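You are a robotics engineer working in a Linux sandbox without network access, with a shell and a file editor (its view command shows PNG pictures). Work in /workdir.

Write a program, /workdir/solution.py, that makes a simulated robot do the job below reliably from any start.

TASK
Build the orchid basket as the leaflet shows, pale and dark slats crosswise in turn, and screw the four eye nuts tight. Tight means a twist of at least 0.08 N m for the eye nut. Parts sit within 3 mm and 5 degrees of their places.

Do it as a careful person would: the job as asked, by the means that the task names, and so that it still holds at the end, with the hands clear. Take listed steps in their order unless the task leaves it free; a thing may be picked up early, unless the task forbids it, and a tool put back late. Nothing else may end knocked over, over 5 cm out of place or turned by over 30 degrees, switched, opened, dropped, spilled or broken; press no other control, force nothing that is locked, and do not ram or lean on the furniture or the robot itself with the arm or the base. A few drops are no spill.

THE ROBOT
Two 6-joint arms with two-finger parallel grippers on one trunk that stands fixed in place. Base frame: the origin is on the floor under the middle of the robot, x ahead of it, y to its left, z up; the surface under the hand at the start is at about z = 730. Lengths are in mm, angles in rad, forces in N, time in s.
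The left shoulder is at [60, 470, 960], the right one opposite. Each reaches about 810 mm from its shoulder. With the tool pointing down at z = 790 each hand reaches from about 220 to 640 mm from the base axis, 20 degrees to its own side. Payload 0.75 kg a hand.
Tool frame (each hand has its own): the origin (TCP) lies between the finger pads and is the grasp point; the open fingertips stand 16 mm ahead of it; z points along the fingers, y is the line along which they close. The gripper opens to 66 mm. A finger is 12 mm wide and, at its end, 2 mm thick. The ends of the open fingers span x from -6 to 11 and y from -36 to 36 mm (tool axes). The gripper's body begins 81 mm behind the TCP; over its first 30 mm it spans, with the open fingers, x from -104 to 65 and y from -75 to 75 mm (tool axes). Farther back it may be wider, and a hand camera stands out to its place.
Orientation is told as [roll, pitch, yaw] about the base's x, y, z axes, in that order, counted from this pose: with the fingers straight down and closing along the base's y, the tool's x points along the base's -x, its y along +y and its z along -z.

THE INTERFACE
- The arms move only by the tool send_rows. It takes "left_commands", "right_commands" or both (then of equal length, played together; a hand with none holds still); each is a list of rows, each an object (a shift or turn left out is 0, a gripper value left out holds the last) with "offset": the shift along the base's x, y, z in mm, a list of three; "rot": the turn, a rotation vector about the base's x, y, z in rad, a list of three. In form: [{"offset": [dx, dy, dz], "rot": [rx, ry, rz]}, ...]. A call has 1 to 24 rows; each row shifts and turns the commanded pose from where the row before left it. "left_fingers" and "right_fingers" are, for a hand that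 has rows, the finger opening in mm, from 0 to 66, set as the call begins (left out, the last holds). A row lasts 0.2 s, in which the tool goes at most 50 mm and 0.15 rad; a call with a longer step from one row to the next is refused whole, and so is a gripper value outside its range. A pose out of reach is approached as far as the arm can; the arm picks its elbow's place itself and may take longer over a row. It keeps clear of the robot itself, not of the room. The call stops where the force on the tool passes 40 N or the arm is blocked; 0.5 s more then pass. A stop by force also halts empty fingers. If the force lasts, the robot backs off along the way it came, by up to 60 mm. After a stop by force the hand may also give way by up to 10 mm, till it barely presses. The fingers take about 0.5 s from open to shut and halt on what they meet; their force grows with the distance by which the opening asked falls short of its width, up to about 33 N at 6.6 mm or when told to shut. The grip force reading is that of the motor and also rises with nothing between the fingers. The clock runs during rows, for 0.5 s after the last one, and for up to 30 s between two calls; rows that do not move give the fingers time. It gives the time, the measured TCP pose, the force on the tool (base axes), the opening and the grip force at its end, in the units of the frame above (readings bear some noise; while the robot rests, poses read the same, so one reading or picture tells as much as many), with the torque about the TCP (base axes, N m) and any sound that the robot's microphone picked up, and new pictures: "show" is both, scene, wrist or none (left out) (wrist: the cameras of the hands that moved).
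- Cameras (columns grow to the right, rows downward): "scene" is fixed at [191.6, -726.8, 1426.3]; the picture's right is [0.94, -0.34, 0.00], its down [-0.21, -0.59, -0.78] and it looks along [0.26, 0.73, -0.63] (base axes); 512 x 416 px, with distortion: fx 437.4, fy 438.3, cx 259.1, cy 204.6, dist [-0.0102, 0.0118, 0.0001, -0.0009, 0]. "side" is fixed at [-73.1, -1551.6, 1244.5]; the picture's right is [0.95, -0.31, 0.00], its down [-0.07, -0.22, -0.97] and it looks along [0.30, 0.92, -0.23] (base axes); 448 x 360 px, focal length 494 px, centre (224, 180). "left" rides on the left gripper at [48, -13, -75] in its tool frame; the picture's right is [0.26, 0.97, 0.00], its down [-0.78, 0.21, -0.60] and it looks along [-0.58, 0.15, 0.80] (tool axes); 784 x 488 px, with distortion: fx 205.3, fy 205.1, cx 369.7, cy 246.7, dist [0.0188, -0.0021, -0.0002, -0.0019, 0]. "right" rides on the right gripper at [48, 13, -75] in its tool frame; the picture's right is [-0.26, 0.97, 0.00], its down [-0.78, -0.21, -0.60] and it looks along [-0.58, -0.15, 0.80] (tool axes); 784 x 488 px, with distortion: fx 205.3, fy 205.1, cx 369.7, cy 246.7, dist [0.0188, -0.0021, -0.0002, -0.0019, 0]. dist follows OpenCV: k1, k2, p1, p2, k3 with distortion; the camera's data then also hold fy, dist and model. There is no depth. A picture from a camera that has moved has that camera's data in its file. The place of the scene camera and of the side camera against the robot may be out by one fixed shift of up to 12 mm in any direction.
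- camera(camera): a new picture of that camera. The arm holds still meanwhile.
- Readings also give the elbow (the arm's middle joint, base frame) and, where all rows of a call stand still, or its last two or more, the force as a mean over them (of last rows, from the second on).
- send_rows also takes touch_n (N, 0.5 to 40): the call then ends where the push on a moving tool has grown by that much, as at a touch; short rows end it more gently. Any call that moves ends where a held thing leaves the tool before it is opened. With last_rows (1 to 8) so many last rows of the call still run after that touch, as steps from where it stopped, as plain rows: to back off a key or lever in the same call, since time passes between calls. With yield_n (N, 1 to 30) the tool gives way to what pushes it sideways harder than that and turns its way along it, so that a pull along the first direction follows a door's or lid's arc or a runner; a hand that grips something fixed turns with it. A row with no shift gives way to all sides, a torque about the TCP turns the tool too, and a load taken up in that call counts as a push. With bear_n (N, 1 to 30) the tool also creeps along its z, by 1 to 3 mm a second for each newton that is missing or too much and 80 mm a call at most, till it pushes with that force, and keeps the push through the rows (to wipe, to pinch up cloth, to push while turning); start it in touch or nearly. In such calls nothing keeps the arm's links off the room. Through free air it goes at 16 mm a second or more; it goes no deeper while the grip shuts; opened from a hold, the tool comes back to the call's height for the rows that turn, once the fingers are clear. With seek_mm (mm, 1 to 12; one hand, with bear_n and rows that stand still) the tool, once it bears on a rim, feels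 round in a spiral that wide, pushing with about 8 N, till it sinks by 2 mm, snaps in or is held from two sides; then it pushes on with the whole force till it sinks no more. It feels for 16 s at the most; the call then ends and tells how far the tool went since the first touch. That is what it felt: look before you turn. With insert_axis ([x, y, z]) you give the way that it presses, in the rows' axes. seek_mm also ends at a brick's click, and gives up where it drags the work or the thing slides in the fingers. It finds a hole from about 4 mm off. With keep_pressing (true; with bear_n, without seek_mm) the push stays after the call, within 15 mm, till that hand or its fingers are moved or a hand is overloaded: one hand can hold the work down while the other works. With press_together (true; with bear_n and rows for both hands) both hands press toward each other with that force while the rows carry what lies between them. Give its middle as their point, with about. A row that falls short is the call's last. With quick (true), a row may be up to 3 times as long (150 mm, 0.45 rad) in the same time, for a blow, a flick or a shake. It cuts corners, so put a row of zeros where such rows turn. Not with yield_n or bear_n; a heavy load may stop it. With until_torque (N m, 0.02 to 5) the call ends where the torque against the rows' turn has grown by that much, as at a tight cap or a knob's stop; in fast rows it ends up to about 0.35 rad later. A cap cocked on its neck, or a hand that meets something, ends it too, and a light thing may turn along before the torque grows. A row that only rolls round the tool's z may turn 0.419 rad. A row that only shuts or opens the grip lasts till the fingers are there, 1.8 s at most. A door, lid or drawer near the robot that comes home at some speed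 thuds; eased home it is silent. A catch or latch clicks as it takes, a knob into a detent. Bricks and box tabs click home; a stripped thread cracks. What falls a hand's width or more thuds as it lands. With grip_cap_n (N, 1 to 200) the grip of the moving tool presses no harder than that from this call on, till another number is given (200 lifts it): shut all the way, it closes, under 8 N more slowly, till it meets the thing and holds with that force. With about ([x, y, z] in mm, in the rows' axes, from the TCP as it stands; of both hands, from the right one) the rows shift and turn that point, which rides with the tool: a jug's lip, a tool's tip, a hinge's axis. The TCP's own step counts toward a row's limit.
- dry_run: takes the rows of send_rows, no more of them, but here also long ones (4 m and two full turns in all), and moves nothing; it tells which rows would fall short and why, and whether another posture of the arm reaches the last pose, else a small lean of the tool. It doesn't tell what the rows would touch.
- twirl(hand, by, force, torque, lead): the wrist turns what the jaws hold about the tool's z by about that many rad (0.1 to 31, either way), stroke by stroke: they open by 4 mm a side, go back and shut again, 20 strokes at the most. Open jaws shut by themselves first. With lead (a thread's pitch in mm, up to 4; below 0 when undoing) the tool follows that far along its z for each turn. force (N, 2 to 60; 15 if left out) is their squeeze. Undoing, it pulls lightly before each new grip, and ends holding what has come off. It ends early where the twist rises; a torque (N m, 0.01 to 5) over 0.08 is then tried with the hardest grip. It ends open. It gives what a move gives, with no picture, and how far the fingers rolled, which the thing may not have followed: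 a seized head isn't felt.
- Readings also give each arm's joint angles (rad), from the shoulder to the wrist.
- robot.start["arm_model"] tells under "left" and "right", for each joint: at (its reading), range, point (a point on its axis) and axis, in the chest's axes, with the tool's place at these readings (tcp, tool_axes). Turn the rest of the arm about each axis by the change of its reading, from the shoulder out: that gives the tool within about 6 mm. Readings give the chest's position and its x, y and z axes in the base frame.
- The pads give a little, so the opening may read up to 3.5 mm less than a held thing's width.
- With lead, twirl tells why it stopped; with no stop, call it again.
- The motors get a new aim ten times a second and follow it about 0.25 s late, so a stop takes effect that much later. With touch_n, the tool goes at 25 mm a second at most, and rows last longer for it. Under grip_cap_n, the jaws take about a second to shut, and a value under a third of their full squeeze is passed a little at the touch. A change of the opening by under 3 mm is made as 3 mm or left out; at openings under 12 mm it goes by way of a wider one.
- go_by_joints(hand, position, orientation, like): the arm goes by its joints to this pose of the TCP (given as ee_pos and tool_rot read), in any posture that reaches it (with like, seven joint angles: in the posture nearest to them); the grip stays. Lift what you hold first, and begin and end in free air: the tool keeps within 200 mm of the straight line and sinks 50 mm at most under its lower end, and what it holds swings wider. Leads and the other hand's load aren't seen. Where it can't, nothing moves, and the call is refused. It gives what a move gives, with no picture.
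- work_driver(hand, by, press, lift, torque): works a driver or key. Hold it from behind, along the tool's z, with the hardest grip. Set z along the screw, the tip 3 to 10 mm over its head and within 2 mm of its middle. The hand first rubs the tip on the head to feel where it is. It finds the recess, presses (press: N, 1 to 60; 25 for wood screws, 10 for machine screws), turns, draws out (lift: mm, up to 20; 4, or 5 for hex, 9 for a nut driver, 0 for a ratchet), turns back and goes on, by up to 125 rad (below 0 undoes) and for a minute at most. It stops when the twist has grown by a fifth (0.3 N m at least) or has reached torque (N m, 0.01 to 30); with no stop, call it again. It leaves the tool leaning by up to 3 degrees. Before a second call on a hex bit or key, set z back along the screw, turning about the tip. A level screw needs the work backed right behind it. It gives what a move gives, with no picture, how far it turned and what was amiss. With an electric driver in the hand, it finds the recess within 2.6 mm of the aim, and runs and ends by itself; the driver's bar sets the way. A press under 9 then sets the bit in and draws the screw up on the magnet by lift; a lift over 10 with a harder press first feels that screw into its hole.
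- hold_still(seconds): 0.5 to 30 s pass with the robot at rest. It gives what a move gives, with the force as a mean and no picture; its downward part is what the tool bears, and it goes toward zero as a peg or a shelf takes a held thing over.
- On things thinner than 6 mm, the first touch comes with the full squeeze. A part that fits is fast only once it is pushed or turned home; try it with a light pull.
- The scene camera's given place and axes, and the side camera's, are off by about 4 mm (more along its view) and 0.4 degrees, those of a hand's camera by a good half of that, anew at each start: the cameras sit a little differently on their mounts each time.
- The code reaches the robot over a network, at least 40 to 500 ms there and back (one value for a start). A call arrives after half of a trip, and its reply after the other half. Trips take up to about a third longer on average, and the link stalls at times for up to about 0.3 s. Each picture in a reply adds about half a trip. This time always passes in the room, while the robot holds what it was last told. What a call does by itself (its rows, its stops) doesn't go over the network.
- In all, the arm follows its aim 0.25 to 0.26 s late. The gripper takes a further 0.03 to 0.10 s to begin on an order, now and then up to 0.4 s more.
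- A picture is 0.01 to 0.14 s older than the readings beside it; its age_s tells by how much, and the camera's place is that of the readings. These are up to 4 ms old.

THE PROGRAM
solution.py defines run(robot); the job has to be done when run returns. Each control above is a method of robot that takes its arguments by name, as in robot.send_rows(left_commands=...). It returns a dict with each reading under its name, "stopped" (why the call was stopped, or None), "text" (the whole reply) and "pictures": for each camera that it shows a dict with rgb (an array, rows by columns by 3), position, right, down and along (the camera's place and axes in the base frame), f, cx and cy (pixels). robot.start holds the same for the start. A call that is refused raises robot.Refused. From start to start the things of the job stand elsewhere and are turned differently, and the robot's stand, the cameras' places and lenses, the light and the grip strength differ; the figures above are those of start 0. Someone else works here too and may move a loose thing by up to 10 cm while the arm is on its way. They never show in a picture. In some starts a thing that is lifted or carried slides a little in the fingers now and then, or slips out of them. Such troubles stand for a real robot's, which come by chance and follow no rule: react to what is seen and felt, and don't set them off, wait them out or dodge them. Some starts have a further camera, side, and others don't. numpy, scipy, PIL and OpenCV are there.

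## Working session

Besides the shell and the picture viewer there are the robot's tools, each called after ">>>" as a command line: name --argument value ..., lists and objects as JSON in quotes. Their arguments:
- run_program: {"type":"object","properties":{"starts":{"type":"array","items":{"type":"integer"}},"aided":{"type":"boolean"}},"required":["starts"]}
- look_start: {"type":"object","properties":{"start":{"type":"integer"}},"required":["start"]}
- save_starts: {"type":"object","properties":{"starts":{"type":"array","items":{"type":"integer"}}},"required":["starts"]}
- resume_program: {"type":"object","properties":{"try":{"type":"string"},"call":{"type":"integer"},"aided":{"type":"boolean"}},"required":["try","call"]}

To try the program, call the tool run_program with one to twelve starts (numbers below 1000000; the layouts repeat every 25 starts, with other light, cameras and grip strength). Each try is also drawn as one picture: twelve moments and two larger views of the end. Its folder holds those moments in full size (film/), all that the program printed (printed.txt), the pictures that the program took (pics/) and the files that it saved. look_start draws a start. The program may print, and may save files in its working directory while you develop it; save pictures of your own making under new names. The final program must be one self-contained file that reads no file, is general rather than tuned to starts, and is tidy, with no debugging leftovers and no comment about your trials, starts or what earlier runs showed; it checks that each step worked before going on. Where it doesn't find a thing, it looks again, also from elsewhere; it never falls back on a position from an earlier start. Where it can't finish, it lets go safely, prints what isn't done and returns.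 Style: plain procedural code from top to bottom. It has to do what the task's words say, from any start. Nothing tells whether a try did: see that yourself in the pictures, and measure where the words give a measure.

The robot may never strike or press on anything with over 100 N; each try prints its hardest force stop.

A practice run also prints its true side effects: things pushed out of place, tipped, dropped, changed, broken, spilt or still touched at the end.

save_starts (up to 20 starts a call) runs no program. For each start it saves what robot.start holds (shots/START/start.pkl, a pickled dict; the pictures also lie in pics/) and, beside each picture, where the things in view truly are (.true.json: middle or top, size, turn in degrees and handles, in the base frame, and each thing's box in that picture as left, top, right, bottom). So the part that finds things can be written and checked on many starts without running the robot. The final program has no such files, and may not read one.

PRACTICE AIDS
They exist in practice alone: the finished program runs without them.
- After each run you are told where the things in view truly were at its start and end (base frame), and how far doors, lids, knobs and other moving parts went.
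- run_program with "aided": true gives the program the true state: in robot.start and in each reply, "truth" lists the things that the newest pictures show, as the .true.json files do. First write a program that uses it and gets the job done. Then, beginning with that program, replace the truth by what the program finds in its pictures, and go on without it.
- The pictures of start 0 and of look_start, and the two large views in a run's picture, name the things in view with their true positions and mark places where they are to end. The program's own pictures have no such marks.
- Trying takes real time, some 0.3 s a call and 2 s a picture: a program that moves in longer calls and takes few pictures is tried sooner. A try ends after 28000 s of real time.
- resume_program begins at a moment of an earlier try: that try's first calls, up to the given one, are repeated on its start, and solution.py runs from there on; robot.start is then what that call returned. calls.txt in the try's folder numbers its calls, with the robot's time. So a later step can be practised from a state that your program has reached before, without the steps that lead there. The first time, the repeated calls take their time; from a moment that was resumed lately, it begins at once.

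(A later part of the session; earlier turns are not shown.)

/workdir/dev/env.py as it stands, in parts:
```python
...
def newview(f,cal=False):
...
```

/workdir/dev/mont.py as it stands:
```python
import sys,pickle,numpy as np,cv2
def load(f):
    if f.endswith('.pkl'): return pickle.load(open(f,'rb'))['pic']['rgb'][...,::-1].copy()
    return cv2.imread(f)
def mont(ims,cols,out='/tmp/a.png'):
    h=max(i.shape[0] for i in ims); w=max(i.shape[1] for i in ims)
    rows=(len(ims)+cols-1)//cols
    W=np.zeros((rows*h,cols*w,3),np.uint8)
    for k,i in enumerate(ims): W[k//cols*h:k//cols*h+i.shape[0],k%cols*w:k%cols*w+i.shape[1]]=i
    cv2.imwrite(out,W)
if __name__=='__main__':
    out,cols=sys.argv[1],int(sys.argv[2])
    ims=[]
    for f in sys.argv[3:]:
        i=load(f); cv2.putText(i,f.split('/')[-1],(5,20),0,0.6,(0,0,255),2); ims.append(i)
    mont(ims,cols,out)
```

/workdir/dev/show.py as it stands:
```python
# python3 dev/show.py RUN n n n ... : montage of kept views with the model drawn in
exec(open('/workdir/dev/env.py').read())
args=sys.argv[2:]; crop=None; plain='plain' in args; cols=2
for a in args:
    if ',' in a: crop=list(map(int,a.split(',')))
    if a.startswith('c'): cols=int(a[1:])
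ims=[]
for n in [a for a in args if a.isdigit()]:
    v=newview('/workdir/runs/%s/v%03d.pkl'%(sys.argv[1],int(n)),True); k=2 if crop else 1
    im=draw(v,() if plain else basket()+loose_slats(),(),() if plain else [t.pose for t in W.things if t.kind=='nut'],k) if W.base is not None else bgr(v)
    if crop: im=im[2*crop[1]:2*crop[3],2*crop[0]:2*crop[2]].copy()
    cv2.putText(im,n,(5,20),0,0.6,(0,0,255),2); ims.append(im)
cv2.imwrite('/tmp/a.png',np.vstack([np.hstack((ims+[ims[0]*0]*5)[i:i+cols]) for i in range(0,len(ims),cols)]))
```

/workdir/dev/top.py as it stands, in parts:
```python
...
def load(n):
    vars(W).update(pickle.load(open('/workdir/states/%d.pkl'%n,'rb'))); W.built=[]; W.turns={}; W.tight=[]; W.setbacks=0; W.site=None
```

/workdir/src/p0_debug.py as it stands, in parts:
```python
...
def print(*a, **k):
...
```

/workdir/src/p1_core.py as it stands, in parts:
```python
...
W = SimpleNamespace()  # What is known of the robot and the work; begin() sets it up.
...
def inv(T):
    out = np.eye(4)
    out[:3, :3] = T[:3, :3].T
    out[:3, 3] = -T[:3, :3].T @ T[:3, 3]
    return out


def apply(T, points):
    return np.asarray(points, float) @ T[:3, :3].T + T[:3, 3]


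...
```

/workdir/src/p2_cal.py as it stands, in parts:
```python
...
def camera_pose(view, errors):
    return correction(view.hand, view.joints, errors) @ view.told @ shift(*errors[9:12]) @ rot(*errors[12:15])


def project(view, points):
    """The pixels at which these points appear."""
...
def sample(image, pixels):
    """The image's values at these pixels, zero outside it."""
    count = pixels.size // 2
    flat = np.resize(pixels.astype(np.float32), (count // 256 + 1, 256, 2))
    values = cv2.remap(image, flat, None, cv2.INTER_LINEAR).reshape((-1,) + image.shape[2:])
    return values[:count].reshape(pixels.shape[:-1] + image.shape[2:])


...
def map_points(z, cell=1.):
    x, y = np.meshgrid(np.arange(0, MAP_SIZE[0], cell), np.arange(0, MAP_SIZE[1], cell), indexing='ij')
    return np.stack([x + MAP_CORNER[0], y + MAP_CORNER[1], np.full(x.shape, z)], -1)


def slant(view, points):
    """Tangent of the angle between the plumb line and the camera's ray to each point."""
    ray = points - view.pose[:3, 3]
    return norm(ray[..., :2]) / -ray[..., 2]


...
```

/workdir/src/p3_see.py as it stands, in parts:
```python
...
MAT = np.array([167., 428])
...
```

View /workdir/runs/036_start94/film.png

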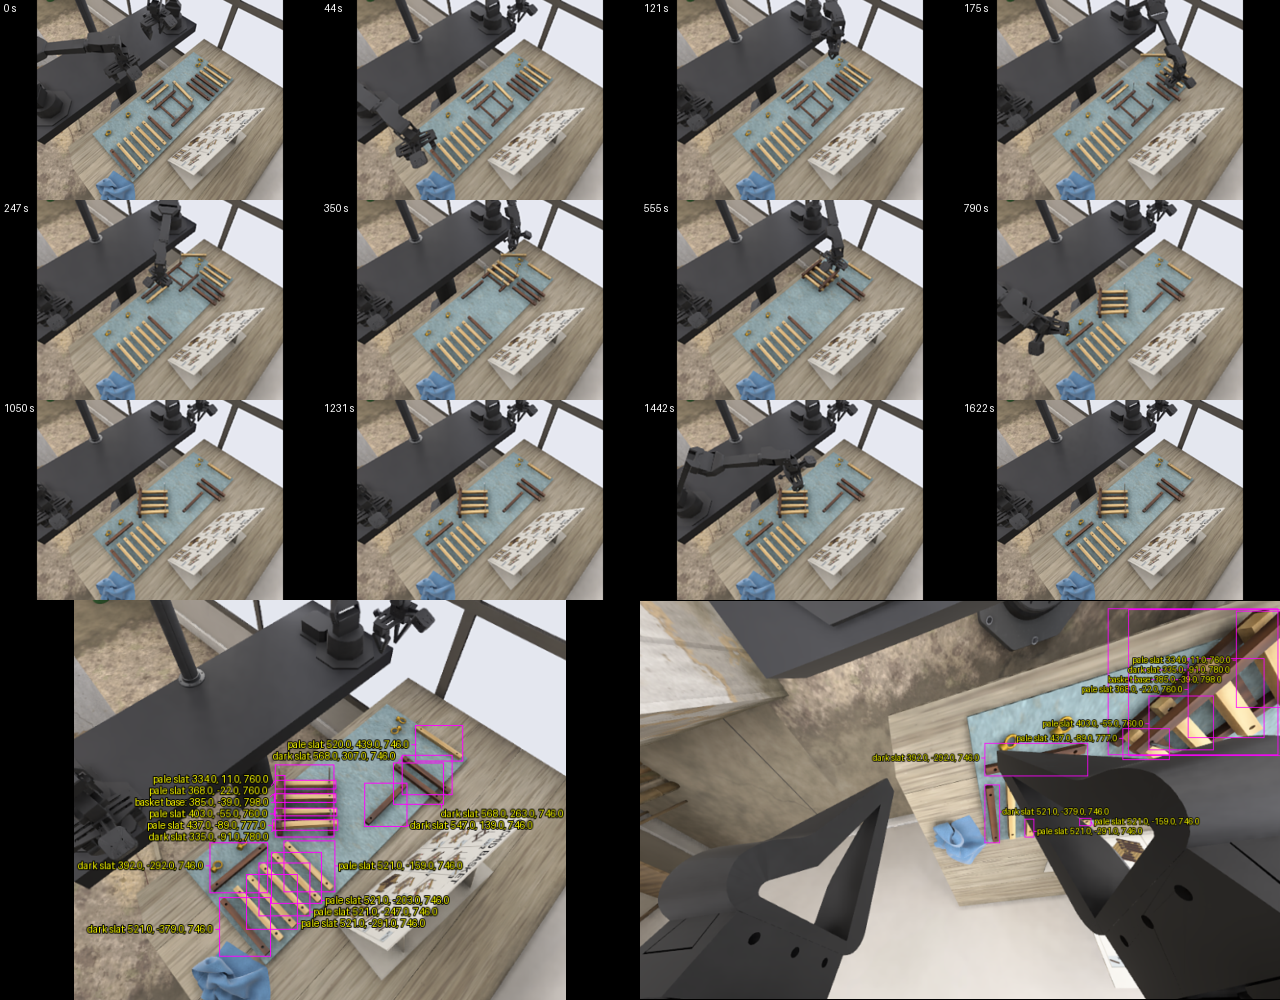

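```bash
cd /workdir; awk '/== slat 2/,/TROUBLE the basket is out/' runs/036_start94/log.txt | grep -v '  settle' | grep -v '^  go .*9[0-9][0-9]\.\] ' | cut -c1-190 | head -190
```

```text
== slat 2
  go left [341.82 321.6  899.64] [-0.49  0.02  2.11  0.03  1.04 -0.5 ] [1.42 0.51 2.17]
[v047 call 155 t=326 cpu=38]
  fits [0.99 1.  ]
held pale [ -0.17   0.24   1.23   2.18 -17.57  -2.55] 0.99 (array([10.4, -5.3, -1.3]), array([ 0.15,  0.21, -0.02]), 14.7, 32.9)
sight base [369.08 226.88 738.46] [ 0.94 -0.15 -0.11 -0.95 -0.21  0.09] 0.96
lag -0.10673812709387676 [ 0.8 -0.8  4.9]
[v048 call 170 t=339 cpu=38]
  fits [0.98 1.  ]
held pale [ -0.25   0.1    1.33   2.83 -14.46  -3.39] 0.98 (array([ 1.6, -0.3,  4.1]), array([ 0.12,  0.24, -0.04]), 14.7, 33.1)
sight base [368.97 226.5  738.34] [ 0.38 -0.12 -0.12 -0.21 -0.74  2.02] 0.91
gaps [-0.05  0.82 -0.05  1.05] [-8.93 -8.97]
  go left [341.75 298.23 797.45] [-0.55  0.29  2.16  0.01  0.72 -0.55] [ 0.53 -1.23 -0.43]
lowered 27.0 [-0.52 -1.23  0.43 -0.13  1.96  3.17] (array([0.5, 0.5, 4.9]), array([ 0.21,  0.25, -0.05]), 14.7, 33.2)
  go left [342.28 297.01 847.02] [-0.55  0.17  2.12  0.01  0.89 -0.55] [ 1.16 -2.24  1.89]
[v049 call 173 t=346 cpu=38]
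seated [ 0.51 -0.74 -1.1   0.5  -0.96  0.4 ] 0.93
== pick left pale [312.23 428.12 745.6 ] lean 0.0 [27. -0. 11.]
  go left [292.97 409.2  806.6 ] [-0.26  0.05  2.5   0.02  0.61 -1.04] [-1.74  1.12 -3.16]
[v050 call 174 t=350 cpu=38]
  fits [1. 1.]
sight pale [311.6  428.23 745.55] [ 0.36 -0.52 -0.04 -0.51  0.11  1.28] 1.2
[v051 call 177 t=352 cpu=38]
  fits [0.97 1.  ]
sight pale [311.48 428.33 745.59] [ 0.02 -0.16  0.04 -0.18  0.31 -1.17] 1.17
closed [-0.63 -0.93  0.25] [ 0.91  1.21  0.45 -4.62  0.14  0.96] (array([ 2.8, -0.3, 10.5]), array([-0.02,  0.28, -0.01]), 14.7, 32.9)
  go left [292.22 409.4  806.59] [-0.26  0.05  2.5   0.03  0.61 -1.04] [ 1.12 -0.58  0.5 ]
== slat 3
  go left [342.04 176.38 899.31] [-0.81  0.28  1.75  0.02  1.14 -0.82] [-0.47  0.39 -1.04]
[v052 call 181 t=361 cpu=39]
  fits [0.92 0.97]
held pale [-0.19 -0.15  0.79 -2.04  8.57 -8.34] 0.92 (array([-6.5,  7.9, -1.2]), array([-0.24, -0.19,  0.04]), 14.7, 33.0)
sight base [369.22 225.36 738.4 ] [ 1.15  0.25  0.06 -0.33 -0.24 -0.14] 0.91
lag -0.3221834905684773 [ 1.3 -0.6  4.2]
[v053 call 192 t=371 cpu=39]
  fits [0.94 0.94]
held pale [-0.24 -0.07  0.26 -3.45 11.95 -7.62] 0.94 (array([ 2. , -1.2,  4.6]), array([ 0.17,  0.19, -0.01]), 14.7, 32.7)
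sight base [369.09 225.33 738.27] [ 0.03 -0.13 -0.12  0.46 -0.26  4.08] 0.91
gaps [-0.13  0.05 -0.13  0.07] [ -9.85 -10.11]
  go left [341.84 152.9  797.59] [-0.84  0.51  1.77  0.01  0.89 -0.85] [-0.94 -0.1  -1.  ]
lowered 27.0 [ 0.93 -0.09  1.01 -3.73 -3.71  1.12] (array([0.8, 1.6, 4.2]), array([0.21, 0.23, 0.02]), 14.7, 32.7)
  go left [340.9  152.8  846.59] [-0.85  0.41  1.74  0.02  1.02 -0.86] [-0.03 -1.01  2.89]
[v054 call 195 t=378 cpu=39]
seated [-0.8   0.41 -0.51 -0.8   0.18  0.25] 0.92
== pick left dark [315.5   29.39 746.  ] lean 0.0 [27. -0. 11.]
  go left [315.51  56.39 807.  ] [-1.02  0.65  1.46  0.02  1.05  0.54] [ 1.05 -1.34 -0.31]
[v055 call 196 t=383 cpu=39]
  fits [0.99 1.  ]
sight dark [315.69  29.53 746.08] [ 0.14 -0.19  0.08  0.5  -0.51 -1.92] 1.19
[v056 call 201 t=387 cpu=39]
  fits [1. 1.]
sight dark [315.82  29.62 746.01] [ 0.09 -0.12 -0.07 -0.13  0.19  0.41] 1.2
closed [-0.68  0.33  0.48] [ 1.09 -0.42  0.93  1.54  4.35  6.73] (array([-1.2,  1.8,  7.5]), array([0.07, 0.15, 0.02]), 15.0, 33.1)
  go left [315.87  56.62 807.02] [-1.02  0.65  1.46  0.02  1.06  0.55] [0.77 0.3  0.24]
== slat 4
  go left [318.78 252.01 899.23] [-0.71  0.08  2.03  0.02  1.05  0.85] [ 1.42 -0.2   1.66]
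[v057 call 205 t=395 cpu=39]
  fits [0.85 0.84]
held dark [ -0.33   0.06  -1.04  -2.02 -57.92  -3.06] 0.85 (array([ 7.1, -7.8, -1.1]), array([0.23, 0.16, 0.  ]), 14.7, 32.5)
sight base [368.96 225.07 738.47] [ 0.26 -0.14  0.2  -0.94  1.08  0.14] 0.89
lag -0.004488170425133831 [ 2.  -0.1  5.2]
[v058 call 214 t=403 cpu=40]
  fits [0.85 0.94]
held dark [ -0.45  -0.16  -1.45  -3.71 -56.66  -2.03] 0.85 (array([1.3, 0.6, 4.2]), array([ 0.16,  0.24, -0.02]), 14.7, 32.9)
sight base [369.46 225.07 738.38] [ 0.    0.5  -0.1  -0.01  0.13  0.43] 0.96
gaps [0.58 0.01 0.58 0.87] [-9.5  -9.87]
  go left [297.07 253.25 799.73] [-0.72  0.25  2.23 -0.05  0.65  0.9 ] [-1.14 -0.85 -1.64]
lowered 15.0 [-0.75 -1.14  1.68  0.93 -2.15  1.26] (array([ 1.8, -2.1,  4.4]), array([0.19, 0.22, 0.05]), 14.7, 33.4)
  go left [295.93 252.39 848.1 ] [-0.72  0.12  2.2  -0.04  0.82  0.88] [0.65 0.14 1.37]
[v059 call 217 t=410 cpu=40]
seated [ 0.82 -1.86  2.63  0.8  -1.47  0.1 ] 0.64
== pick left dark [570.18 218.12 745.94] lean 0.0 [-27.   0.  11.]
  go left [543.19 218.19 806.95] [-0.49  0.85  1.07  0.02  1.24 -0.49] [ 1.17 -0.87  0.15]
[v060 call 218 t=415 cpu=40]
  fits [0.97 1.  ]
sight dark [569.88 218.12 745.97] [-0.3  -0.    0.03  0.03 -0.03  0.29] 1.17
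[v061 call 223 t=419 cpu=40]
  fits [0.97 1.  ]
sight dark [569.39 218.47 745.15] [-0.49  0.35 -0.82  0.31  0.1  -0.43] 1.17
closed [-0.19  0.21  0.23] [ 0.49 -0.11  0.67  1.31 -1.01 -0.63] (array([0.2, 1. , 6.2]), array([ 0.1 ,  0.23, -0.04]), 14.7, 33.1)
  go left [542.39 218.54 806.16] [-0.49  0.85  1.08  0.02  1.23 -0.49] [ 0.75 -0.35  1.6 ]
== slat 5
  go left [463.27 252.66 899.38] [-0.5   0.43  1.51  0.02  1.23  1.06] [0.28 0.49 1.2 ]
[v062 call 227 t=429 cpu=40]
  fits [0.86 0.97]
held dark [ 0.91  0.31  1.93  1.91 -3.32 -3.3 ] 0.86 (array([11.5, -5.8, -1.9]), array([0.09, 0.25, 0.03]), 14.7, 33.4)
sight base [368.38 224.04 738.69] [ 1.02 -1.08  0.32 -0.13 -0.97  0.13] 0.82
lag -0.9322171390674612 [1.5 0.1 4.4]
[v063 call 236 t=437 cpu=41]
  fits [0.93 0.94]
held dark [ 0.65  0.16  1.45  2.41 -6.9  -3.71] 0.93 (array([ 2.5, -0.1,  4.3]), array([0.08, 0.3 , 0.  ]), 14.7, 32.7)
sight base [368.1  224.11 738.53] [-0.07 -0.28 -0.16  0.83 -0.04  0.14] 0.81
gaps [-0.21 -0.09 -0.21 -0.12] [-10.08  -9.46]
  go left [439.6  252.47 798.53] [-0.53  0.54  1.7   0.03  0.93  1.02] [0.71 0.11 1.43]
lowered 15.0 [ 0.11  0.71 -1.43 -0.12 -0.48 -4.19] (array([-1.1,  2. ,  5.1]), array([0.04, 0.3 , 0.02]), 14.7, 32.8)
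  go left [440.31 252.58 849.97] [-0.53  0.45  1.67  0.03  1.06  1.02] [ 0.76 -0.65  2.46]
[v064 call 239 t=444 cpu=41]
seated [-0.91  0.21 19.86 -1.35  1.07  8.74] 0.82
TROUBLE a slat is not in its seat 239 
  go left [441.67 251.51 893.14] [-0.53  0.39  1.6   0.03  1.18  1.02] [0.43 0.23 1.37]
[v065 call 245 t=459 cpu=41]
[v066 call 246 t=463 cpu=41]
[v067 call 247 t=466 cpu=41]
[v068 call 249 t=473 cpu=41]
[v069 call 251 t=482 cpu=41]
[v070 call 252 t=486 cpu=41]
[v071 call 253 t=489 cpu=41]
[v072 call 255 t=495 cpu=41]
[v073 call 256 t=500 cpu=41]
[v074 call 257 t=503 cpu=42]
[v075 call 259 t=510 cpu=42]
[v076 call 261 t=518 cpu=42]
[v077 call 262 t=523 cpu=42]
[v078 call 263 t=526 cpu=42]
basket [367.91 223.93 738.94] [-0.  0.  1.] 0.7289215686274509
seated [-0.64 -0.34 19.54 -1.12  1.1   7.82] 0.75
pale [ 521.94 -291.79  746.02] -0.0 [-0. -0.  1.] [1.97]
pale [ 522.02 -247.79  745.86] -0.0 [-0. -0.  1.] [1.84]
pale [ 521.92 -335.99  745.84] -0.0 [-0. -0.  1.] [1.83]
pale [ 522.1  -203.93  745.78] -0.0 [ 0. -0.  1.] [1.91]
pale [ 522.2  -159.95  745.82] -0.0 [-0. -0.  1.] [1.8]
pale [522.96 438.02 745.76] -0.0 [-0.  0.  1.] [1.91]
dark [ 521.92 -380.02  745.72] -0.0 [-0. -0.  1.] [1.89]
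dark [570.72 261.63 745.81] -0.01 [0. 0. 1.] [1.99]
dark [570.81 305.33 745.85] -0.01 [0. 0. 1.] [1.85]
dark [ 522.24 -115.96  745.94] -0.0 [-0.  0.  1.] [1.69]
stray [441.14 222.48 782.85  -0.02  -1.     0.  ]
dark [440.32 224.77 787.58] -1.55 [-0.08 -0.02  1.  ] [1.03 1.13 0.64 0.7 ]
nut [361.31 420.08 748.81] [ 0.86  0.45 -0.24] 0.6 0.5140859
nut [ 350.15 -203.25  749.11] [-0.62  0.75 -0.23] 0.88 0.49791226
nut [395.35 394.85 748.84] [-0.28 -0.93 -0.23] 0.71 0.49677894
nut [ 351.86 -351.27  749.29] [-0.29  0.93 -0.23] 0.92 0.45965934
plan work dark [440.32 224.77] [442.03   7.23]
== pick left dark [440.32 224.77 787.58] lean 0 [-24.   0.  11.]
  go left [440.06 247.76 850.57] [-0.56  0.48  1.6   0.09  1.14  0.95] [-0.12  1.66  0.5 ]
[v079 call 266 t=556 cpu=64]
  fits [0.83 0.62 0.72 0.38 0.72 0.41 0.51 0.   0.71 0.41 0.51 0.   0.61 0.12 0.83 0.62 0.82 0.59 0.71 0.38 0.43 0.5  0.7  0.41 0.81 0.59]
sight dark [440.21 224.79 788.38] [-0.09 -0.12  0.79  7.04 -2.12 -3.67] 0.83
[v080 call 271 t=561 cpu=65]
  fits [0.8  0.62 0.8  0.62 0.73 0.5  0.81 0.62 0.59 0.16 0.52 0.   0.55 0.06 0.39 0.5  0.47 0.44 0.4  0.5  0.39 0.44 0.39 0.47 0.43 0.5 ]
sight dark [440.67 225.02 788.21] [-0.21  0.46 -0.18 12.01 -0.04 -0.  ] 0.8
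closed [-0.1   0.12  0.08] [ 0.1  -0.32  1.22 -0.79  0.68 -1.02] (array([-2.5,  3.2,  4.4]), array([-0.27, -0.2 ,  0.04]), 14.7, 33.1)
  go left [440.29 248.03 851.14] [-0.57  0.47  1.62  0.1   1.12  0.95] [-0.79  0.69 -2.1 ]
== put [442.03   7.23 746.  ] -0.79
  go left [425.13  24.27 807.  ] [-0.89  1.    0.79  0.02  1.38 -0.1 ] [ 0.62 -1.35  2.14]
[v081 call 275 t=572 cpu=66]
  fits [0.65 0.34 0.65 0.34 0.62 0.47 0.57 0.41 0.57 0.34 0.57 0.41 0.43 0.   0.37 0.12 0.64 0.34 0.64 0.38 0.53 0.41 0.61 0.38 0.54 0.41 0.44 0.   0.43 0.16]
held dark [-0.76  0.58 -0.69 -1.5   3.2   2.79] 0.62 (array([ 2.3, -2. ,  4. ]), array([ 0.26,  0.18, -0.04]), 14.7, 33.5)
strange 6360
TROUBLE something has been moved 275 
  go left [425.75  22.64 829.64] [-0.89  0.98  0.75  0.02  1.43 -0.11] [ 0.35 -0.12  0.98]
  go left [550.2 162.8 807. ] [-0.57  1.01  0.76  0.02  1.39  0.99] [-1.2   1.55 -0.39]
feel 36 -0.22391237610668213 [ 4.  -0.9  3.6]
feel 32 -0.8662675868338283 [-0.5  0.4  3.8]
feel 28 -0.04957449355265453 [ 2.3 -1.6  2.5]
feel 24 -2.270042317960929 [-6.2  5.   2.8]
feel 20 -1.1619440221519426 [-1.9  1.4  3.5]
feel 16 -0.8454636194346676 [ 3.4 -1.4  2.4]
feel 12 0.8669960693497387 [-0.3  1.5  3.4]
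feel 8 0.6682076209420984 [-5.4  4.4  4.5]
feel 4 0.6716992336325802 [-5.3  5.   5.9]
feel 0 1.1629537340423894 [-5.7  4.3  5.4]
  go left [549.52 162.61 797.76] [-0.57  1.02  0.78  0.02  1.36  0.98] [-0.21  0.14  0.46]
  go right [ 285. -150. 1005.] [0.92 0.13 1.6  0.08 1.44 1.23] [ 0.55  0.43 -0.85]
[v082 call 298 t=611 cpu=67]
[v083 call 299 t=615 cpu=67]
[v084 call 300 t=619 cpu=67]
[v085 call 302 t=625 cpu=67]
[v086 call 304 t=634 cpu=67]
[v087 call 305 t=639 cpu=67]
[v088 call 306 t=642 cpu=67]
  go left [ 285.  150. 1005.] [-0.91  0.14  1.58 -0.07  1.47 -1.3 ] [-0.18 -0.96 -1.57]
[v089 call 308 t=649 cpu=67]
[v090 call 309 t=654 cpu=67]
[v091 call 310 t=657 cpu=67]
[v092 call 312 t=664 cpu=67]
[v093 call 314 t=672 cpu=67]
[v094 call 315 t=677 cpu=68]
[v095 call 316 t=680 cpu=68]
basket [389.04 -40.78 738.75] [-0. -0.  1.] 0.8527791687531296
seated [ 0.01  0.45 -6.43 -0.05  0.04 -2.55] 0.38
pale [ 522.08 -291.79  745.95] -0.0 [-0.  0.  1.] [1.75]
pale [ 522.18 -248.01  745.83] -0.0 [-0. -0.  1.] [1.87]
pale [ 522.1  -335.87  745.82] -0.0 [-0. -0.  1.] [1.93]
pale [ 522.18 -203.86  746.  ] -0.0 [-0. -0.  1.] [1.82]
pale [ 522.1  -159.81  745.99] 0.0 [-0.  0.  1.] [1.79]
pale [523.03 437.93 745.76] -0.0 [-0.  0.  1.] [1.93]
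dark [ 522.01 -379.81  745.77] -0.0 [-0.  0.  1.] [1.94]
dark [570.76 261.62 745.73] -0.0 [ 0. -0.  1.] [2.]
dark [570.81 305.4  745.71] -0.01 [0. 0. 1.] [1.98]
```

```bash
cd /workdir; sed -n '1785,1803p;1837,1849p;1883,1898p' runs/036_start91/log.txt | cut -c1-200; grep -c "not in its seat" runs/0[23]*/log.txt | grep -v ':0'; grep -h '^seated' runs/03[16]*/log.txt | tr -d '[]' | awk '$8>0.5 {m=($4>$7?$4:$7); k=int(m+100.5)-100; c[k]++} END{for(k in c) print k,c[k]}' | sort -n | tr '\n' ';'
```

```text
[v361 call 1346 t=2455 cpu=242]
sight base [364.23 212.37 737.16] [-0.16  0.    0.24 -3.16  0.35  0.28] 0.9
 step 47.14 (array([-0.9,  0.5, 10.4]), array([0.01, 0.05, 0.31]), 5.6, 23.1) yaw -0.004
  go left [278.85 156.58 923.02] [-0.97  0.16  1.82  0.01  1.13  0.62] [-0.35  0.5   2.95]
[v362 call 1348 t=2459 cpu=243]
sight base [363.91 212.49 737.44] [-0.05 -0.34  0.27 -0.66  0.63  1.87] 0.77
nut on 2 [-0.41  1.18 -4.67] [-0.01  0.    1.  ] 1.67 0.86 turned 47.1
plan work nut [306.75 -94.03] [389.59 -71.89]
== pick left nut [306.75 -94.03 748.26] lean 0.3 [ 0.05 12.84 17.85]
  go left [286.59 -97.15 806.45] [-1.27  0.96  0.9   0.26  1.06 -0.91] [ 0.37 -1.37  4.26]
[v363 call 1350 t=2467 cpu=243]
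sight nut [304.32 -94.04 749.3 ] [-0.36  1.59  2.09 -4.19 20.01 -9.02] 0.91
  settle [-0.36 -0.62  2.57] [ 0.21 -3.79 -1.74 -4.51  3.36  2.96]
  settle [ 0.04 -0.3   1.17] [-0.33 -0.77 -2.44  0.39  3.03 -2.48]
[v364 call 1355 t=2471 cpu=244]
sight nut [303.18 -94.17 749.31] [-0.07  0.28  1.11  1.34 -9.27  2.15] 0.89
closed [0.25 0.58 0.87] [ 1.63 -2.08 -0.18  2.33 -9.13  0.75] (array([ 0.3, -3.9,  4.2]), array([0.18, 0.11, 0.1 ]), 0.0, 16.1)
TROUBLE the fingers have missed a part 1358 
  go left [280.96 -99.07 797.44] [-1.29  0.97  0.91  0.27  1.04 -0.94] [-0.77  0.85 -0.15]
nut [ 297.63 -105.01  748.6 ] [-0.82 -0.52 -0.26] 0.74 0.4745713
plan work nut [ 297.63 -105.01] [389.59 -71.89]
== pick right nut [ 297.63 -105.01  748.6 ] lean 0 [ 0.03 10.14 15.2 ]
  go right [ 283.01 -114.25  804.5 ] [ 1.01  0.45  1.82 -0.01  0.85  0.41] [0.7  0.52 1.69]
[v379 call 1385 t=2585 cpu=268]
sight nut [ 296.33 -103.24  749.  ] [ -2.19   0.43   0.05 -21.47  71.91 -22.78] 0.83
  settle [0.93 1.1  1.36] [-0.26 -1.07 -4.05 -0.79  1.92 -2.75]
  settle [ 0.25 -0.25 -0.28] [-1.87 -0.49  2.27  2.75 -3.72  4.17]
[v380 call 1390 t=2589 cpu=268]
sight nut [ 295.65 -103.51  748.87] [-0.19  0.05  0.72 -1.32 14.04 -3.9 ] 0.8
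closed [-0.58  0.74  0.  ] [ 0.92 -0.91  1.86 -2.82  2.35  6.96] (array([-1.2, -2.7,  3.8]), array([ 0.17, -0.1 , -0.02]), 4.0, 23.2)
TROUBLE the fingers have missed a part 1393 
  go right [ 281.53 -115.76  792.61] [1.   0.48 1.82 0.01 0.85 0.31] [0.21 1.02 1.37]
nut [ 293.61 -100.54  748.29] [-0.92 -0.31 -0.25] 0.7 0.46561646
plan work nut [ 293.61 -100.54] [389.59 -71.89]
== pick left nut [ 293.61 -100.54  748.29] lean 0.3 [ 0.3  11.85 13.48]
  go left [ 278.58 -106.    806.45] [-1.22  0.9   1.    0.    0.9   0.04] [-0.91 -2.97 -1.92]
[v395 call 1420 t=2703 cpu=290]
sight nut [ 293.43 -100.94  749.19] [  0.32   0.95   0.06  -7.68 -89.58  21.58] 0.82
  settle [ 1.04 -1.82  3.53] [ 0.19 -0.95 -9.71  1.42  5.51 -2.78]
  settle [-0.11  0.86 -0.62] [ 0.92 -2.9   8.4  -2.51 -6.26  9.66]
[v396 call 1425 t=2707 cpu=290]
sight nut [293.41 -99.83 749.13] [ -1.09  -0.12  -0.22   2.89 -58.3   12.01] 0.78
  settle [0.09 0.1  0.71] [ -1.54  -5.62   9.77   6.3  -10.29  -1.83]
[v397 call 1428 t=2709 cpu=291]
sight nut [293.44 -99.02 749.14] [-0.79 -0.03 -0.17  1.22  3.1  -1.98] 0.77
closed [-0.33  0.22  0.68] [-0.29 -1.54 -0.37 -1.   -2.75  3.29] (array([-1.4,  3.1,  5.7]), array([-0.05, -0.13,  0.04]), 11.9, 23.6)
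TROUBLE the fingers have missed a part 1431 
  go left [ 276.51 -102.49  798.01] [-1.2   0.91  1.03 -0.06  0.89  0.24] [0.39 0.66 1.04]
runs/036_start94/log.txt:1
-28 1;-2 1;-1 23;0 131;1 114;2 59;3 24;4 3;5 2;20 2;
```

```bash
cd /workdir; cat dev/crop.py; python3 dev/show.py 036_start91 363 364 380 397
```

```text
# python3 dev/crop.py RUN x0,y0,x1,y1 zoom cols [mask|brass] n n n
exec(open('/workdir/dev/env.py').read())
run=sys.argv[1]; x0,y0,x1,y1=map(int,sys.argv[2].split(',')); k=int(sys.argv[3]); cols=int(sys.argv[4]); ims=[]
for a in sys.argv[5:]:
    if not a[0].isdigit(): continue
    r,n=(run,a) if ':' not in a else (run[:-2]+a.split(':')[0],a.split(':')[1])
    v=newview('/workdir/runs/%s/v%03d.pkl'%(r,int(n)),True); im=bgr(v)
    if 'mask' in sys.argv: im[...,2]=np.where(v.free<0.5,160,im[...,2])
    if 'brass' in sys.argv: im=np.hstack([im[y0:y1,x0:x1],np.dstack([(share_of(v,'nut')*255).astype(np.uint8)[y0:y1,x0:x1]]*3)])
    else: im=im[y0:y1,x0:x1]
    im=cv2.resize(im,None,fx=k,fy=k,interpolation=cv2.INTER_CUBIC)
    cv2.putText(im,a,(5,20),0,0.6,(0,0,255),2); ims.append(im)
cv2.imwrite('/tmp/a.png',np.vstack([np.hstack((ims+[ims[0]*0]*8)[i:i+cols]) for i in range(0,len(ims),cols)]))
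```

View /tmp/a.png

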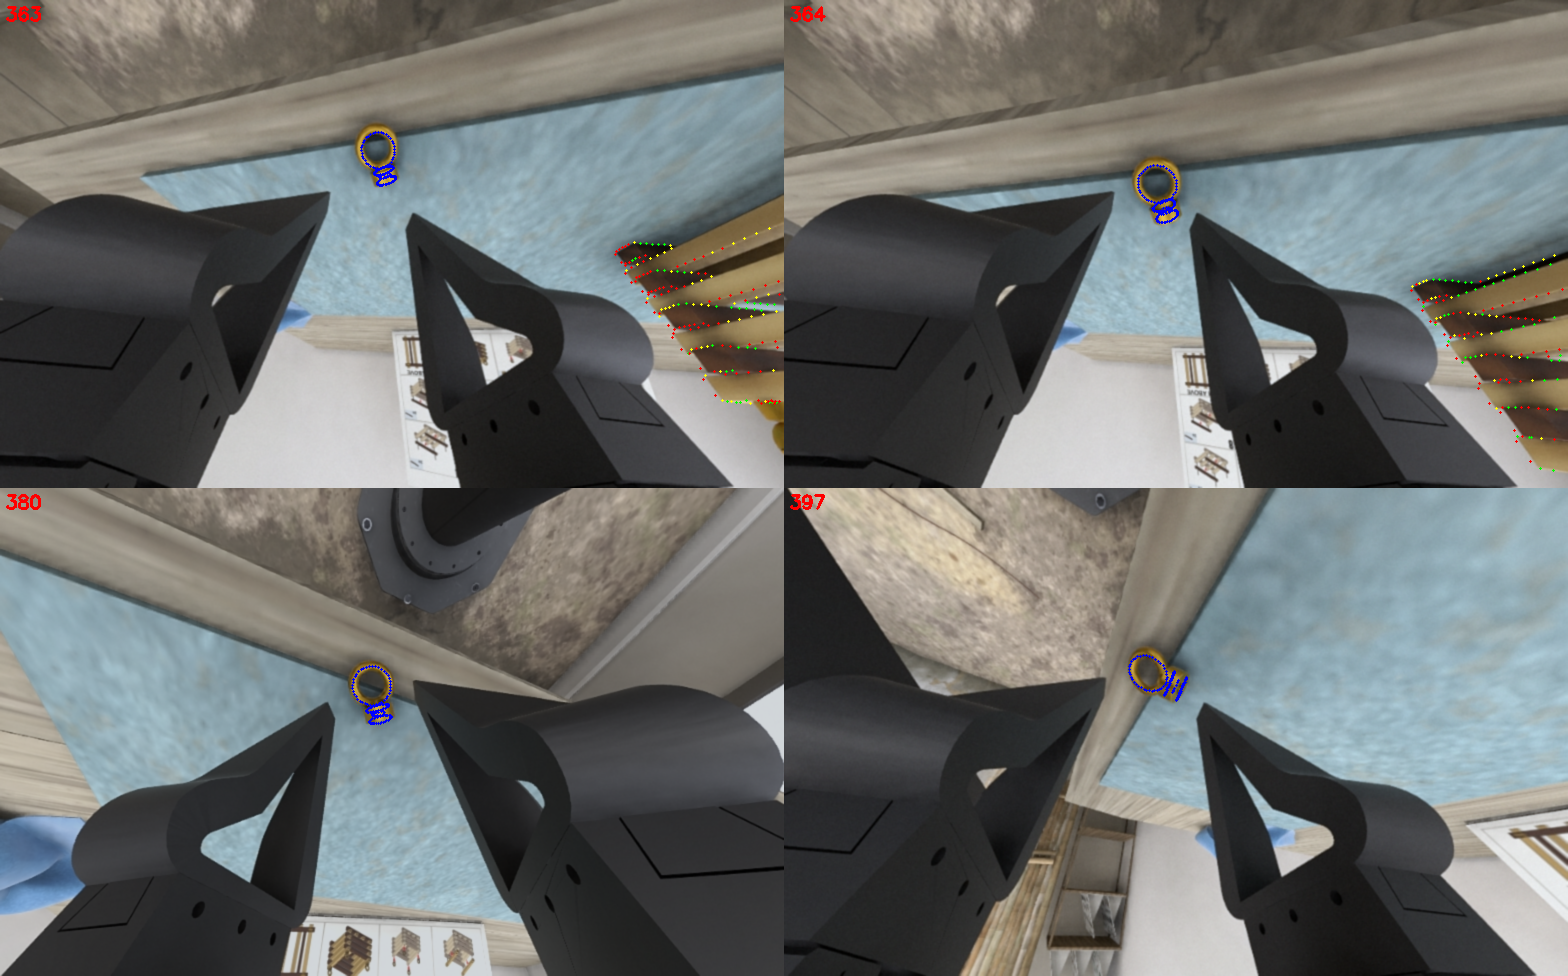

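```bash
cd /workdir; cat > /tmp/tz.py <<'E'
exec(open('/workdir/dev/env.py').read())
for run in ('036_start91','036_start95','036_start76'):
    W.quiet=1
    vs=[newview('/workdir/runs/%s/v%03d.pkl'%(run,k)) for k in range(1,15)]
    W.errors=pickle.load(open('/workdir/runs/%s/v016.pkl'%run,'rb'))['errors']; W.mat=pickle.load(open('/workdir/runs/%s/v016.pkl'%run,'rb'))['state']['mat']
    for v in vs: v.pose=camera_pose(v,W.errors[v.hand])
    out=[]
    for z in np.arange(726,743,1.):
        pts=map_points(z,1); loc=apply(inv(W.mat),pts)
        reg=(loc[...,0]>-MAT[0]-28)&(loc[...,0]<MAT[0])&(np.abs(loc[...,1])<MAT[1]+100)&((loc[...,0]<-MAT[0]-8)|(np.abs(loc[...,1])>MAT[1]+8))
        A=[];M=[]
        for v in vs:
            px=project(v,pts); g=np.log(sample(v.image,px).sum(2)+10); g=cv2.GaussianBlur(g,(0,0),1)-cv2.GaussianBlur(g,(0,0),3)
            A.append(g); M.append(reg&(sample(v.free,px)>0.99)&(slant(v,pts)<1))
        num=d1=d2=0
        for i in range(14):
            for j in range(i):
                m=M[i]&M[j]; a,b=np.clip(A[i][m],-.03,.03),np.clip(A[j][m],-.03,.03); num+=a@b; d1+=a@a; d2+=b@b
        out.append(num/np.sqrt(d1*d2))
    print(run,np.array(out),726+np.argmax(out))
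E
python3 /tmp/tz.py; cat dev/pre.py dev/cont.py
```

```text
# python3 dev/pre.py RUN N > file : a literal state for resumed experiments
import pickle,sys
d=pickle.load(open('/workdir/runs/%s/v%03d.pkl'%(sys.argv[1],int(sys.argv[2])),'rb'))
s=dict(d['state']); s['errors']=d['errors']
print('def preload(robot):\n    import pickle\n    vars(W).update(pickle.loads(%r))\n    W.robot, W.reply = robot, robot.start\n'%pickle.dumps(s))
print('call',d['call'],file=sys.stderr)
class Enough(Exception): pass
_next_step, _run = next_step, run
def begin(robot):
    preload(robot)
    W.setbacks, W.goal, W.vain, W.best = 0, progress() + MORE, [], 0
    W.command = {hand: read_pose(hand) for hand in HANDS}
def next_step():
    if progress() >= W.goal: raise Enough()
    _next_step()
def run(robot):
    try: _run(robot)
    except Enough: print('Done enough')
```

```bash
cd /workdir; ls; wc -l src/*; cat src/p1_core.py src/p1b_move.py
```

```text
dev
pics
plotlay.py
runs
shots
show_truth.py
solution.py
src
start0
states
   30 src/p0_debug.py
  124 src/p1_core.py
  148 src/p1b_move.py
  172 src/p2_cal.py
  505 src/p3_see.py
  343 src/p4_plan.py
  450 src/p5_act.py
  191 src/p6_job.py
 1963 total
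"""Builds the orchid basket and screws its four eye nuts tight.

Both hand cameras survey the mat, and its texture serves to calibrate the arms.
The base is set where the left hand reaches all of it; the right hand passes the
far parts over. Lengths are in mm, angles in rad, poses are 4 x 4 matrices.
"""
from itertools import islice, product
from types import SimpleNamespace

import cv2
import numpy as np
from scipy.optimize import least_squares
from scipy.spatial import cKDTree
from scipy.spatial.transform import Rotation

HANDS = ('left', 'right')
SHOULDER = {'left': np.array([60., 470, 960]), 'right': np.array([60., -470, 960])}
JOINT_SIGN = {'left': np.array([-1, 1, 1, -1, 1, -1]), 'right': np.ones(6)}
UPPER_ARM, FOREARM, HAND, ELBOW_BEND = 305.94, 300., 200., 0.1974
DOWN = np.diag([-1., 1, -1, 1])
MAT_Z = 739.

W = SimpleNamespace()  # What is known of the robot and the work; begin() sets it up.


class Trouble(Exception):
    """A step did not work."""


# ---------------------------------------------------------------- geometry

def rot(x=0., y=0., z=0.):
    T = np.eye(4)
    T[:3, :3] = cv2.Rodrigues(np.array([x, y, z], float))[0]
    return T


def shift(x=0., y=0., z=0.):
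    T = np.eye(4)
    T[:3, 3] = x, y, z
    return T


def lying(x, y, z, yaw):
    return shift(x, y, z) @ rot(z=yaw)


def inv(T):
    out = np.eye(4)
    out[:3, :3] = T[:3, :3].T
    out[:3, 3] = -T[:3, :3].T @ T[:3, 3]
    return out


def apply(T, points):
    return np.asarray(points, float) @ T[:3, :3].T + T[:3, 3]


def turn_of(T):
    return Rotation.from_matrix(T[:3, :3]).as_rotvec()


def yaw_of(T):
    return np.arctan2(T[1, 0], T[0, 0])


def wrap(angle, period=2 * np.pi):
    return (angle + period / 2) % period - period / 2


def norm(v):
    return np.linalg.norm(v, axis=-1)


def is_near(T, other, distance, angle):
    return norm(T[:3, 3] - other[:3, 3]) < distance and norm(turn_of(inv(T) @ other)) < angle


# ---------------------------------------------------------------- arm model

def forward(hand, q):
    return (shift(*SHOULDER[hand]) @ rot(z=q[0]) @ rot(y=q[1] + ELBOW_BEND) @ shift(z=UPPER_ARM)
            @ rot(y=q[2] - ELBOW_BEND) @ shift(z=FOREARM) @ rot(z=q[3]) @ rot(y=q[4]) @ rot(z=q[5])
            @ shift(z=HAND))


def inverse(hand, T):
    """The joint angles for a tool pose, with the elbow up."""
    wrist = T[:3, 3] - HAND * T[:3, 2] - SHOULDER[hand]
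    d = min(norm(wrist), UPPER_ARM + FOREARM - 0.1)
    heading = np.arctan2(wrist[1], wrist[0])
    lift = (np.arctan2(np.hypot(wrist[0], wrist[1]), wrist[2]) - ELBOW_BEND
            - np.arccos((UPPER_ARM ** 2 + d * d - FOREARM ** 2) / (2 * UPPER_ARM * d)))
    elbow = ELBOW_BEND + np.arccos((d * d - UPPER_ARM ** 2 - FOREARM ** 2) / (2 * UPPER_ARM * FOREARM))
    rest = rot(y=-lift - elbow) @ rot(z=-heading) @ T
    roll = wrap(np.arctan2(rest[1, 2], rest[0, 2]), np.pi)
    rest = rot(z=-roll) @ rest
    return np.array([heading, lift, elbow, roll, np.arctan2(rest[0, 2], rest[2, 2]),
                     np.arctan2(rest[1, 0], rest[1, 1])])


def read_pose(hand):
    T = shift(*W.reply[hand + '_ee_pos'])
    T[:3, :3] = Rotation.from_euler('xyz', W.reply[hand + '_tool_rot']).as_matrix() @ DOWN[:3, :3]
    return T


def read_joints(hand):
    return np.delete(W.reply[hand + '_joint angles'], 2) * JOINT_SIGN[hand]


def correction(hand, q, errors):
    """Takes a pose as read to the true one; errors are six joint offsets and a shift."""
    return shift(*errors[6:9]) @ forward(hand, q + errors[:6]) @ inv(forward(hand, q))


def tool(hand):
    return correction(hand, read_joints(hand), W.errors[hand]) @ read_pose(hand)


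def joints_for(hand, T):
    """The joint readings at which the tool truly stands at T."""
    errors = W.errors[hand]
    return inverse(hand, shift(*-errors[6:9]) @ T) - errors[:6]


# ---------------------------------------------------------------- moving

STRETCH = 587.
FRICTION = np.array([0.003, 0.021, 0.006, 0.003, 0.005, 0.003])
RUN_UP = np.array([0.01, -0.057, -0.02, -0.012, 0.026, 0.02])


def hand_pose(x, y, z, yaw=0., lean=0.):
    """Fingers down, the camera's side facing away from yaw; a lean swings the fingertips toward yaw."""
    return lying(x, y, z, yaw) @ rot(y=-lean) @ DOWN


def reachable(hand, T, spare=0.):
    wrist = T[:3, 3] - HAND * T[:3, 2] - SHOULDER[hand]
    if norm(wrist) > STRETCH - 2 * spare or norm(wrist[:2]) < 170 + 2 * spare:
        return False
    q, spare = joints_for(hand, T), 0.01 * spare
    return (q[1] < 1.2 - spare and abs(q[3]) < 1.35 - spare and 0.3 + spare < q[4] < 2.1 - spare
            and abs(q[5]) < 2.97 - spare)


def send(hand, path, fingers=None, **options):
    """Plays commanded poses, one a row; tells whether all were played."""
    if fingers is not None:
        options[hand + '_fingers'] = float(fingers)
    show = options.pop('show', None)
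    for first in range(0, len(path), 24):
        rows = []
        for T in path[first:first + 24]:
            last, W.command[hand] = W.command[hand], T
            rows.append({'offset': (T[:3, 3] - last[:3, 3]).tolist(), 'rot': turn_of(T @ inv(last)).tolist()})
        if show and first + 24 >= len(path):
            options['show'] = show
        W.reply = W.robot.send_rows(**{hand + '_commands': rows}, **options)
        W.calls += 1  #D
        if W.reply['stopped']:
            print('STOP', W.calls, W.reply['stopped'])  #D
            W.command[hand] = read_pose(hand)
            return False
        if W.reply.get('sound') or W.reply.get('sounds'): print('SOUND', W.reply.get('sound'), W.reply.get('sounds'))  #D
    return True


def between(hand, start, end, speed):
    """Poses along the straight line, eased at both ends, with the wrist rolling within its range."""
    rolls = [inverse(hand, T)[5] for T in (start, end)]
    a, b = (T @ rot(z=-roll) for T, roll in zip((start, end), rolls))
    swing, way = turn_of(b @ inv(a)), end[:3, 3] - start[:3, 3]
    count = int(max(norm(way) / speed, (norm(swing) + abs(rolls[1] - rolls[0])) / 0.12) * 1.2) + 1
    from_ends = np.minimum(np.arange(count), np.arange(count)[::-1]) + 0.6
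    pace = np.minimum(from_ends / min(2.5, 0.15 * count + 0.5), 1)
    path = []
    for share in np.cumsum(pace) / pace.sum():
        T = rot(*swing * share) @ a @ rot(z=rolls[0] + (rolls[1] - rolls[0]) * share)
        T[:3, 3] = start[:3, 3] + way * share
        path.append(T)
    return path


def sag(q):
    """How far gravity pulls the joints off their command."""
    forearm = np.sin(q[1] + q[2])
    return np.array([0, 0.024 * np.sin(q[1] + ELBOW_BEND) + 0.011 * forearm, 0.008 * forearm, 0, 0, 0])


def go(hand, *poses, speed=40, rest=1, **options):
    """Moves the tool through these true poses, with the joints' friction allowed for."""
    path, now = [], read_joints(hand)
    for T in poses:
        q = joints_for(hand, T)
        W.lag[hand] = np.clip(W.lag[hand] + q - now, -FRICTION, FRICTION)
        path += between(hand, path[-1] if path else W.command[hand], forward(hand, q - sag(q) + W.lag[hand]), speed)
        now = q
    if not send(hand, path + path[-1:] * rest, **options):
        raise Trouble('a move was stopped')
    print('  go', hand, T[:3, 3], q, tool(hand)[:3, 3] - T[:3, 3])  #D
    if norm(tool(hand)[:3, 3] - T[:3, 3]) > 35:
        raise Trouble('a move fell short')


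def hop(hand, q):
    """A short move by the joints to these commanded angles, which repeats far better than rows do."""
    T = forward(hand, q)
    angles = Rotation.from_matrix(T[:3, :3] @ DOWN[:3, :3]).as_euler('xyz')
    try:
        W.reply = W.robot.go_by_joints(hand=hand, position=T[:3, 3].tolist(), orientation=angles.tolist(),
                                       like=np.insert(q * JOINT_SIGN[hand], 2, 0).tolist())
    except W.robot.Refused:
        print('hop refused')  #D
        return send(hand, between(hand, W.command[hand], T, 10) + [T])
    W.calls += 1  #D
    if W.reply['stopped']: print('STOP hop', W.calls, W.reply['stopped'])  #D
    W.command[hand] = read_pose(hand) if W.reply['stopped'] else T
    return not W.reply['stopped']


def stay(hand):
    """Makes the commanded pose known again after a stop."""
    hop(hand, read_joints(hand) - sag(read_joints(hand)))
    W.lag[hand] = np.zeros(6)


def step_to(hand, T, detour=0):
    """A short move on from where the tool has settled."""
    q = joints_for(hand, T)
    if abs(q[5]) > 3.02:
        raise Trouble('the wrist is at its limit')
    W.lag[hand] = -FRICTION * np.sign(RUN_UP)
    if not hop(hand, q - sag(q) + W.lag[hand] + W.trim[hand] + detour):
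        raise Trouble('a move was stopped')


def settle(hand, T, tolerance, points=((0, 0, 0),)):
    """Brings these points of the tool over their places at T, always by the same run-up from above."""
    for attempt in range(7):
        step_to(hand, T, RUN_UP)
        step_to(hand, T)
        gap = apply(tool(hand), points) - apply(T, points)
        error = inverse(hand, read_pose(hand)) - joints_for(hand, T)
        print('  settle', gap.ravel(), error * 1000)  #D
        if np.abs(gap).max() > (9 if attempt else 16):
            raise Trouble('the hand is held off its place')
        if norm(gap[:, :2]).max() < tolerance * (1 + 0.2 * attempt) and np.abs(gap[:, 2]).max() < 1 + tolerance:
            break
        W.trim[hand] = np.clip(W.trim[hand] - error * (0.6 if attempt else 0.9), -0.03, 0.03)


def set_fingers(hand, width):
    for _ in range(2):
        if send(hand, [W.command[hand]] * 2, fingers=width):
            return
        stay(hand)
    raise Trouble('the fingers are held up')


def look(hand, *poses, **options):
    """Goes through the poses, comes to rest and takes a picture."""
    if poses:
        go(hand, *poses, rest=4, show='wrist', **options)
    if not poses or hand not in (W.reply.get('pictures') or {}):
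        W.reply = {**W.reply, **W.robot.camera(camera=hand)}
        W.calls += 1  #D
    if W.held and W.held.hand == hand:
        W.held.thing.pose = tool(hand) @ W.held.grip
    keep(hand)  #D
    return make_view(hand, W.reply['pictures'][hand], read_joints(hand))
```

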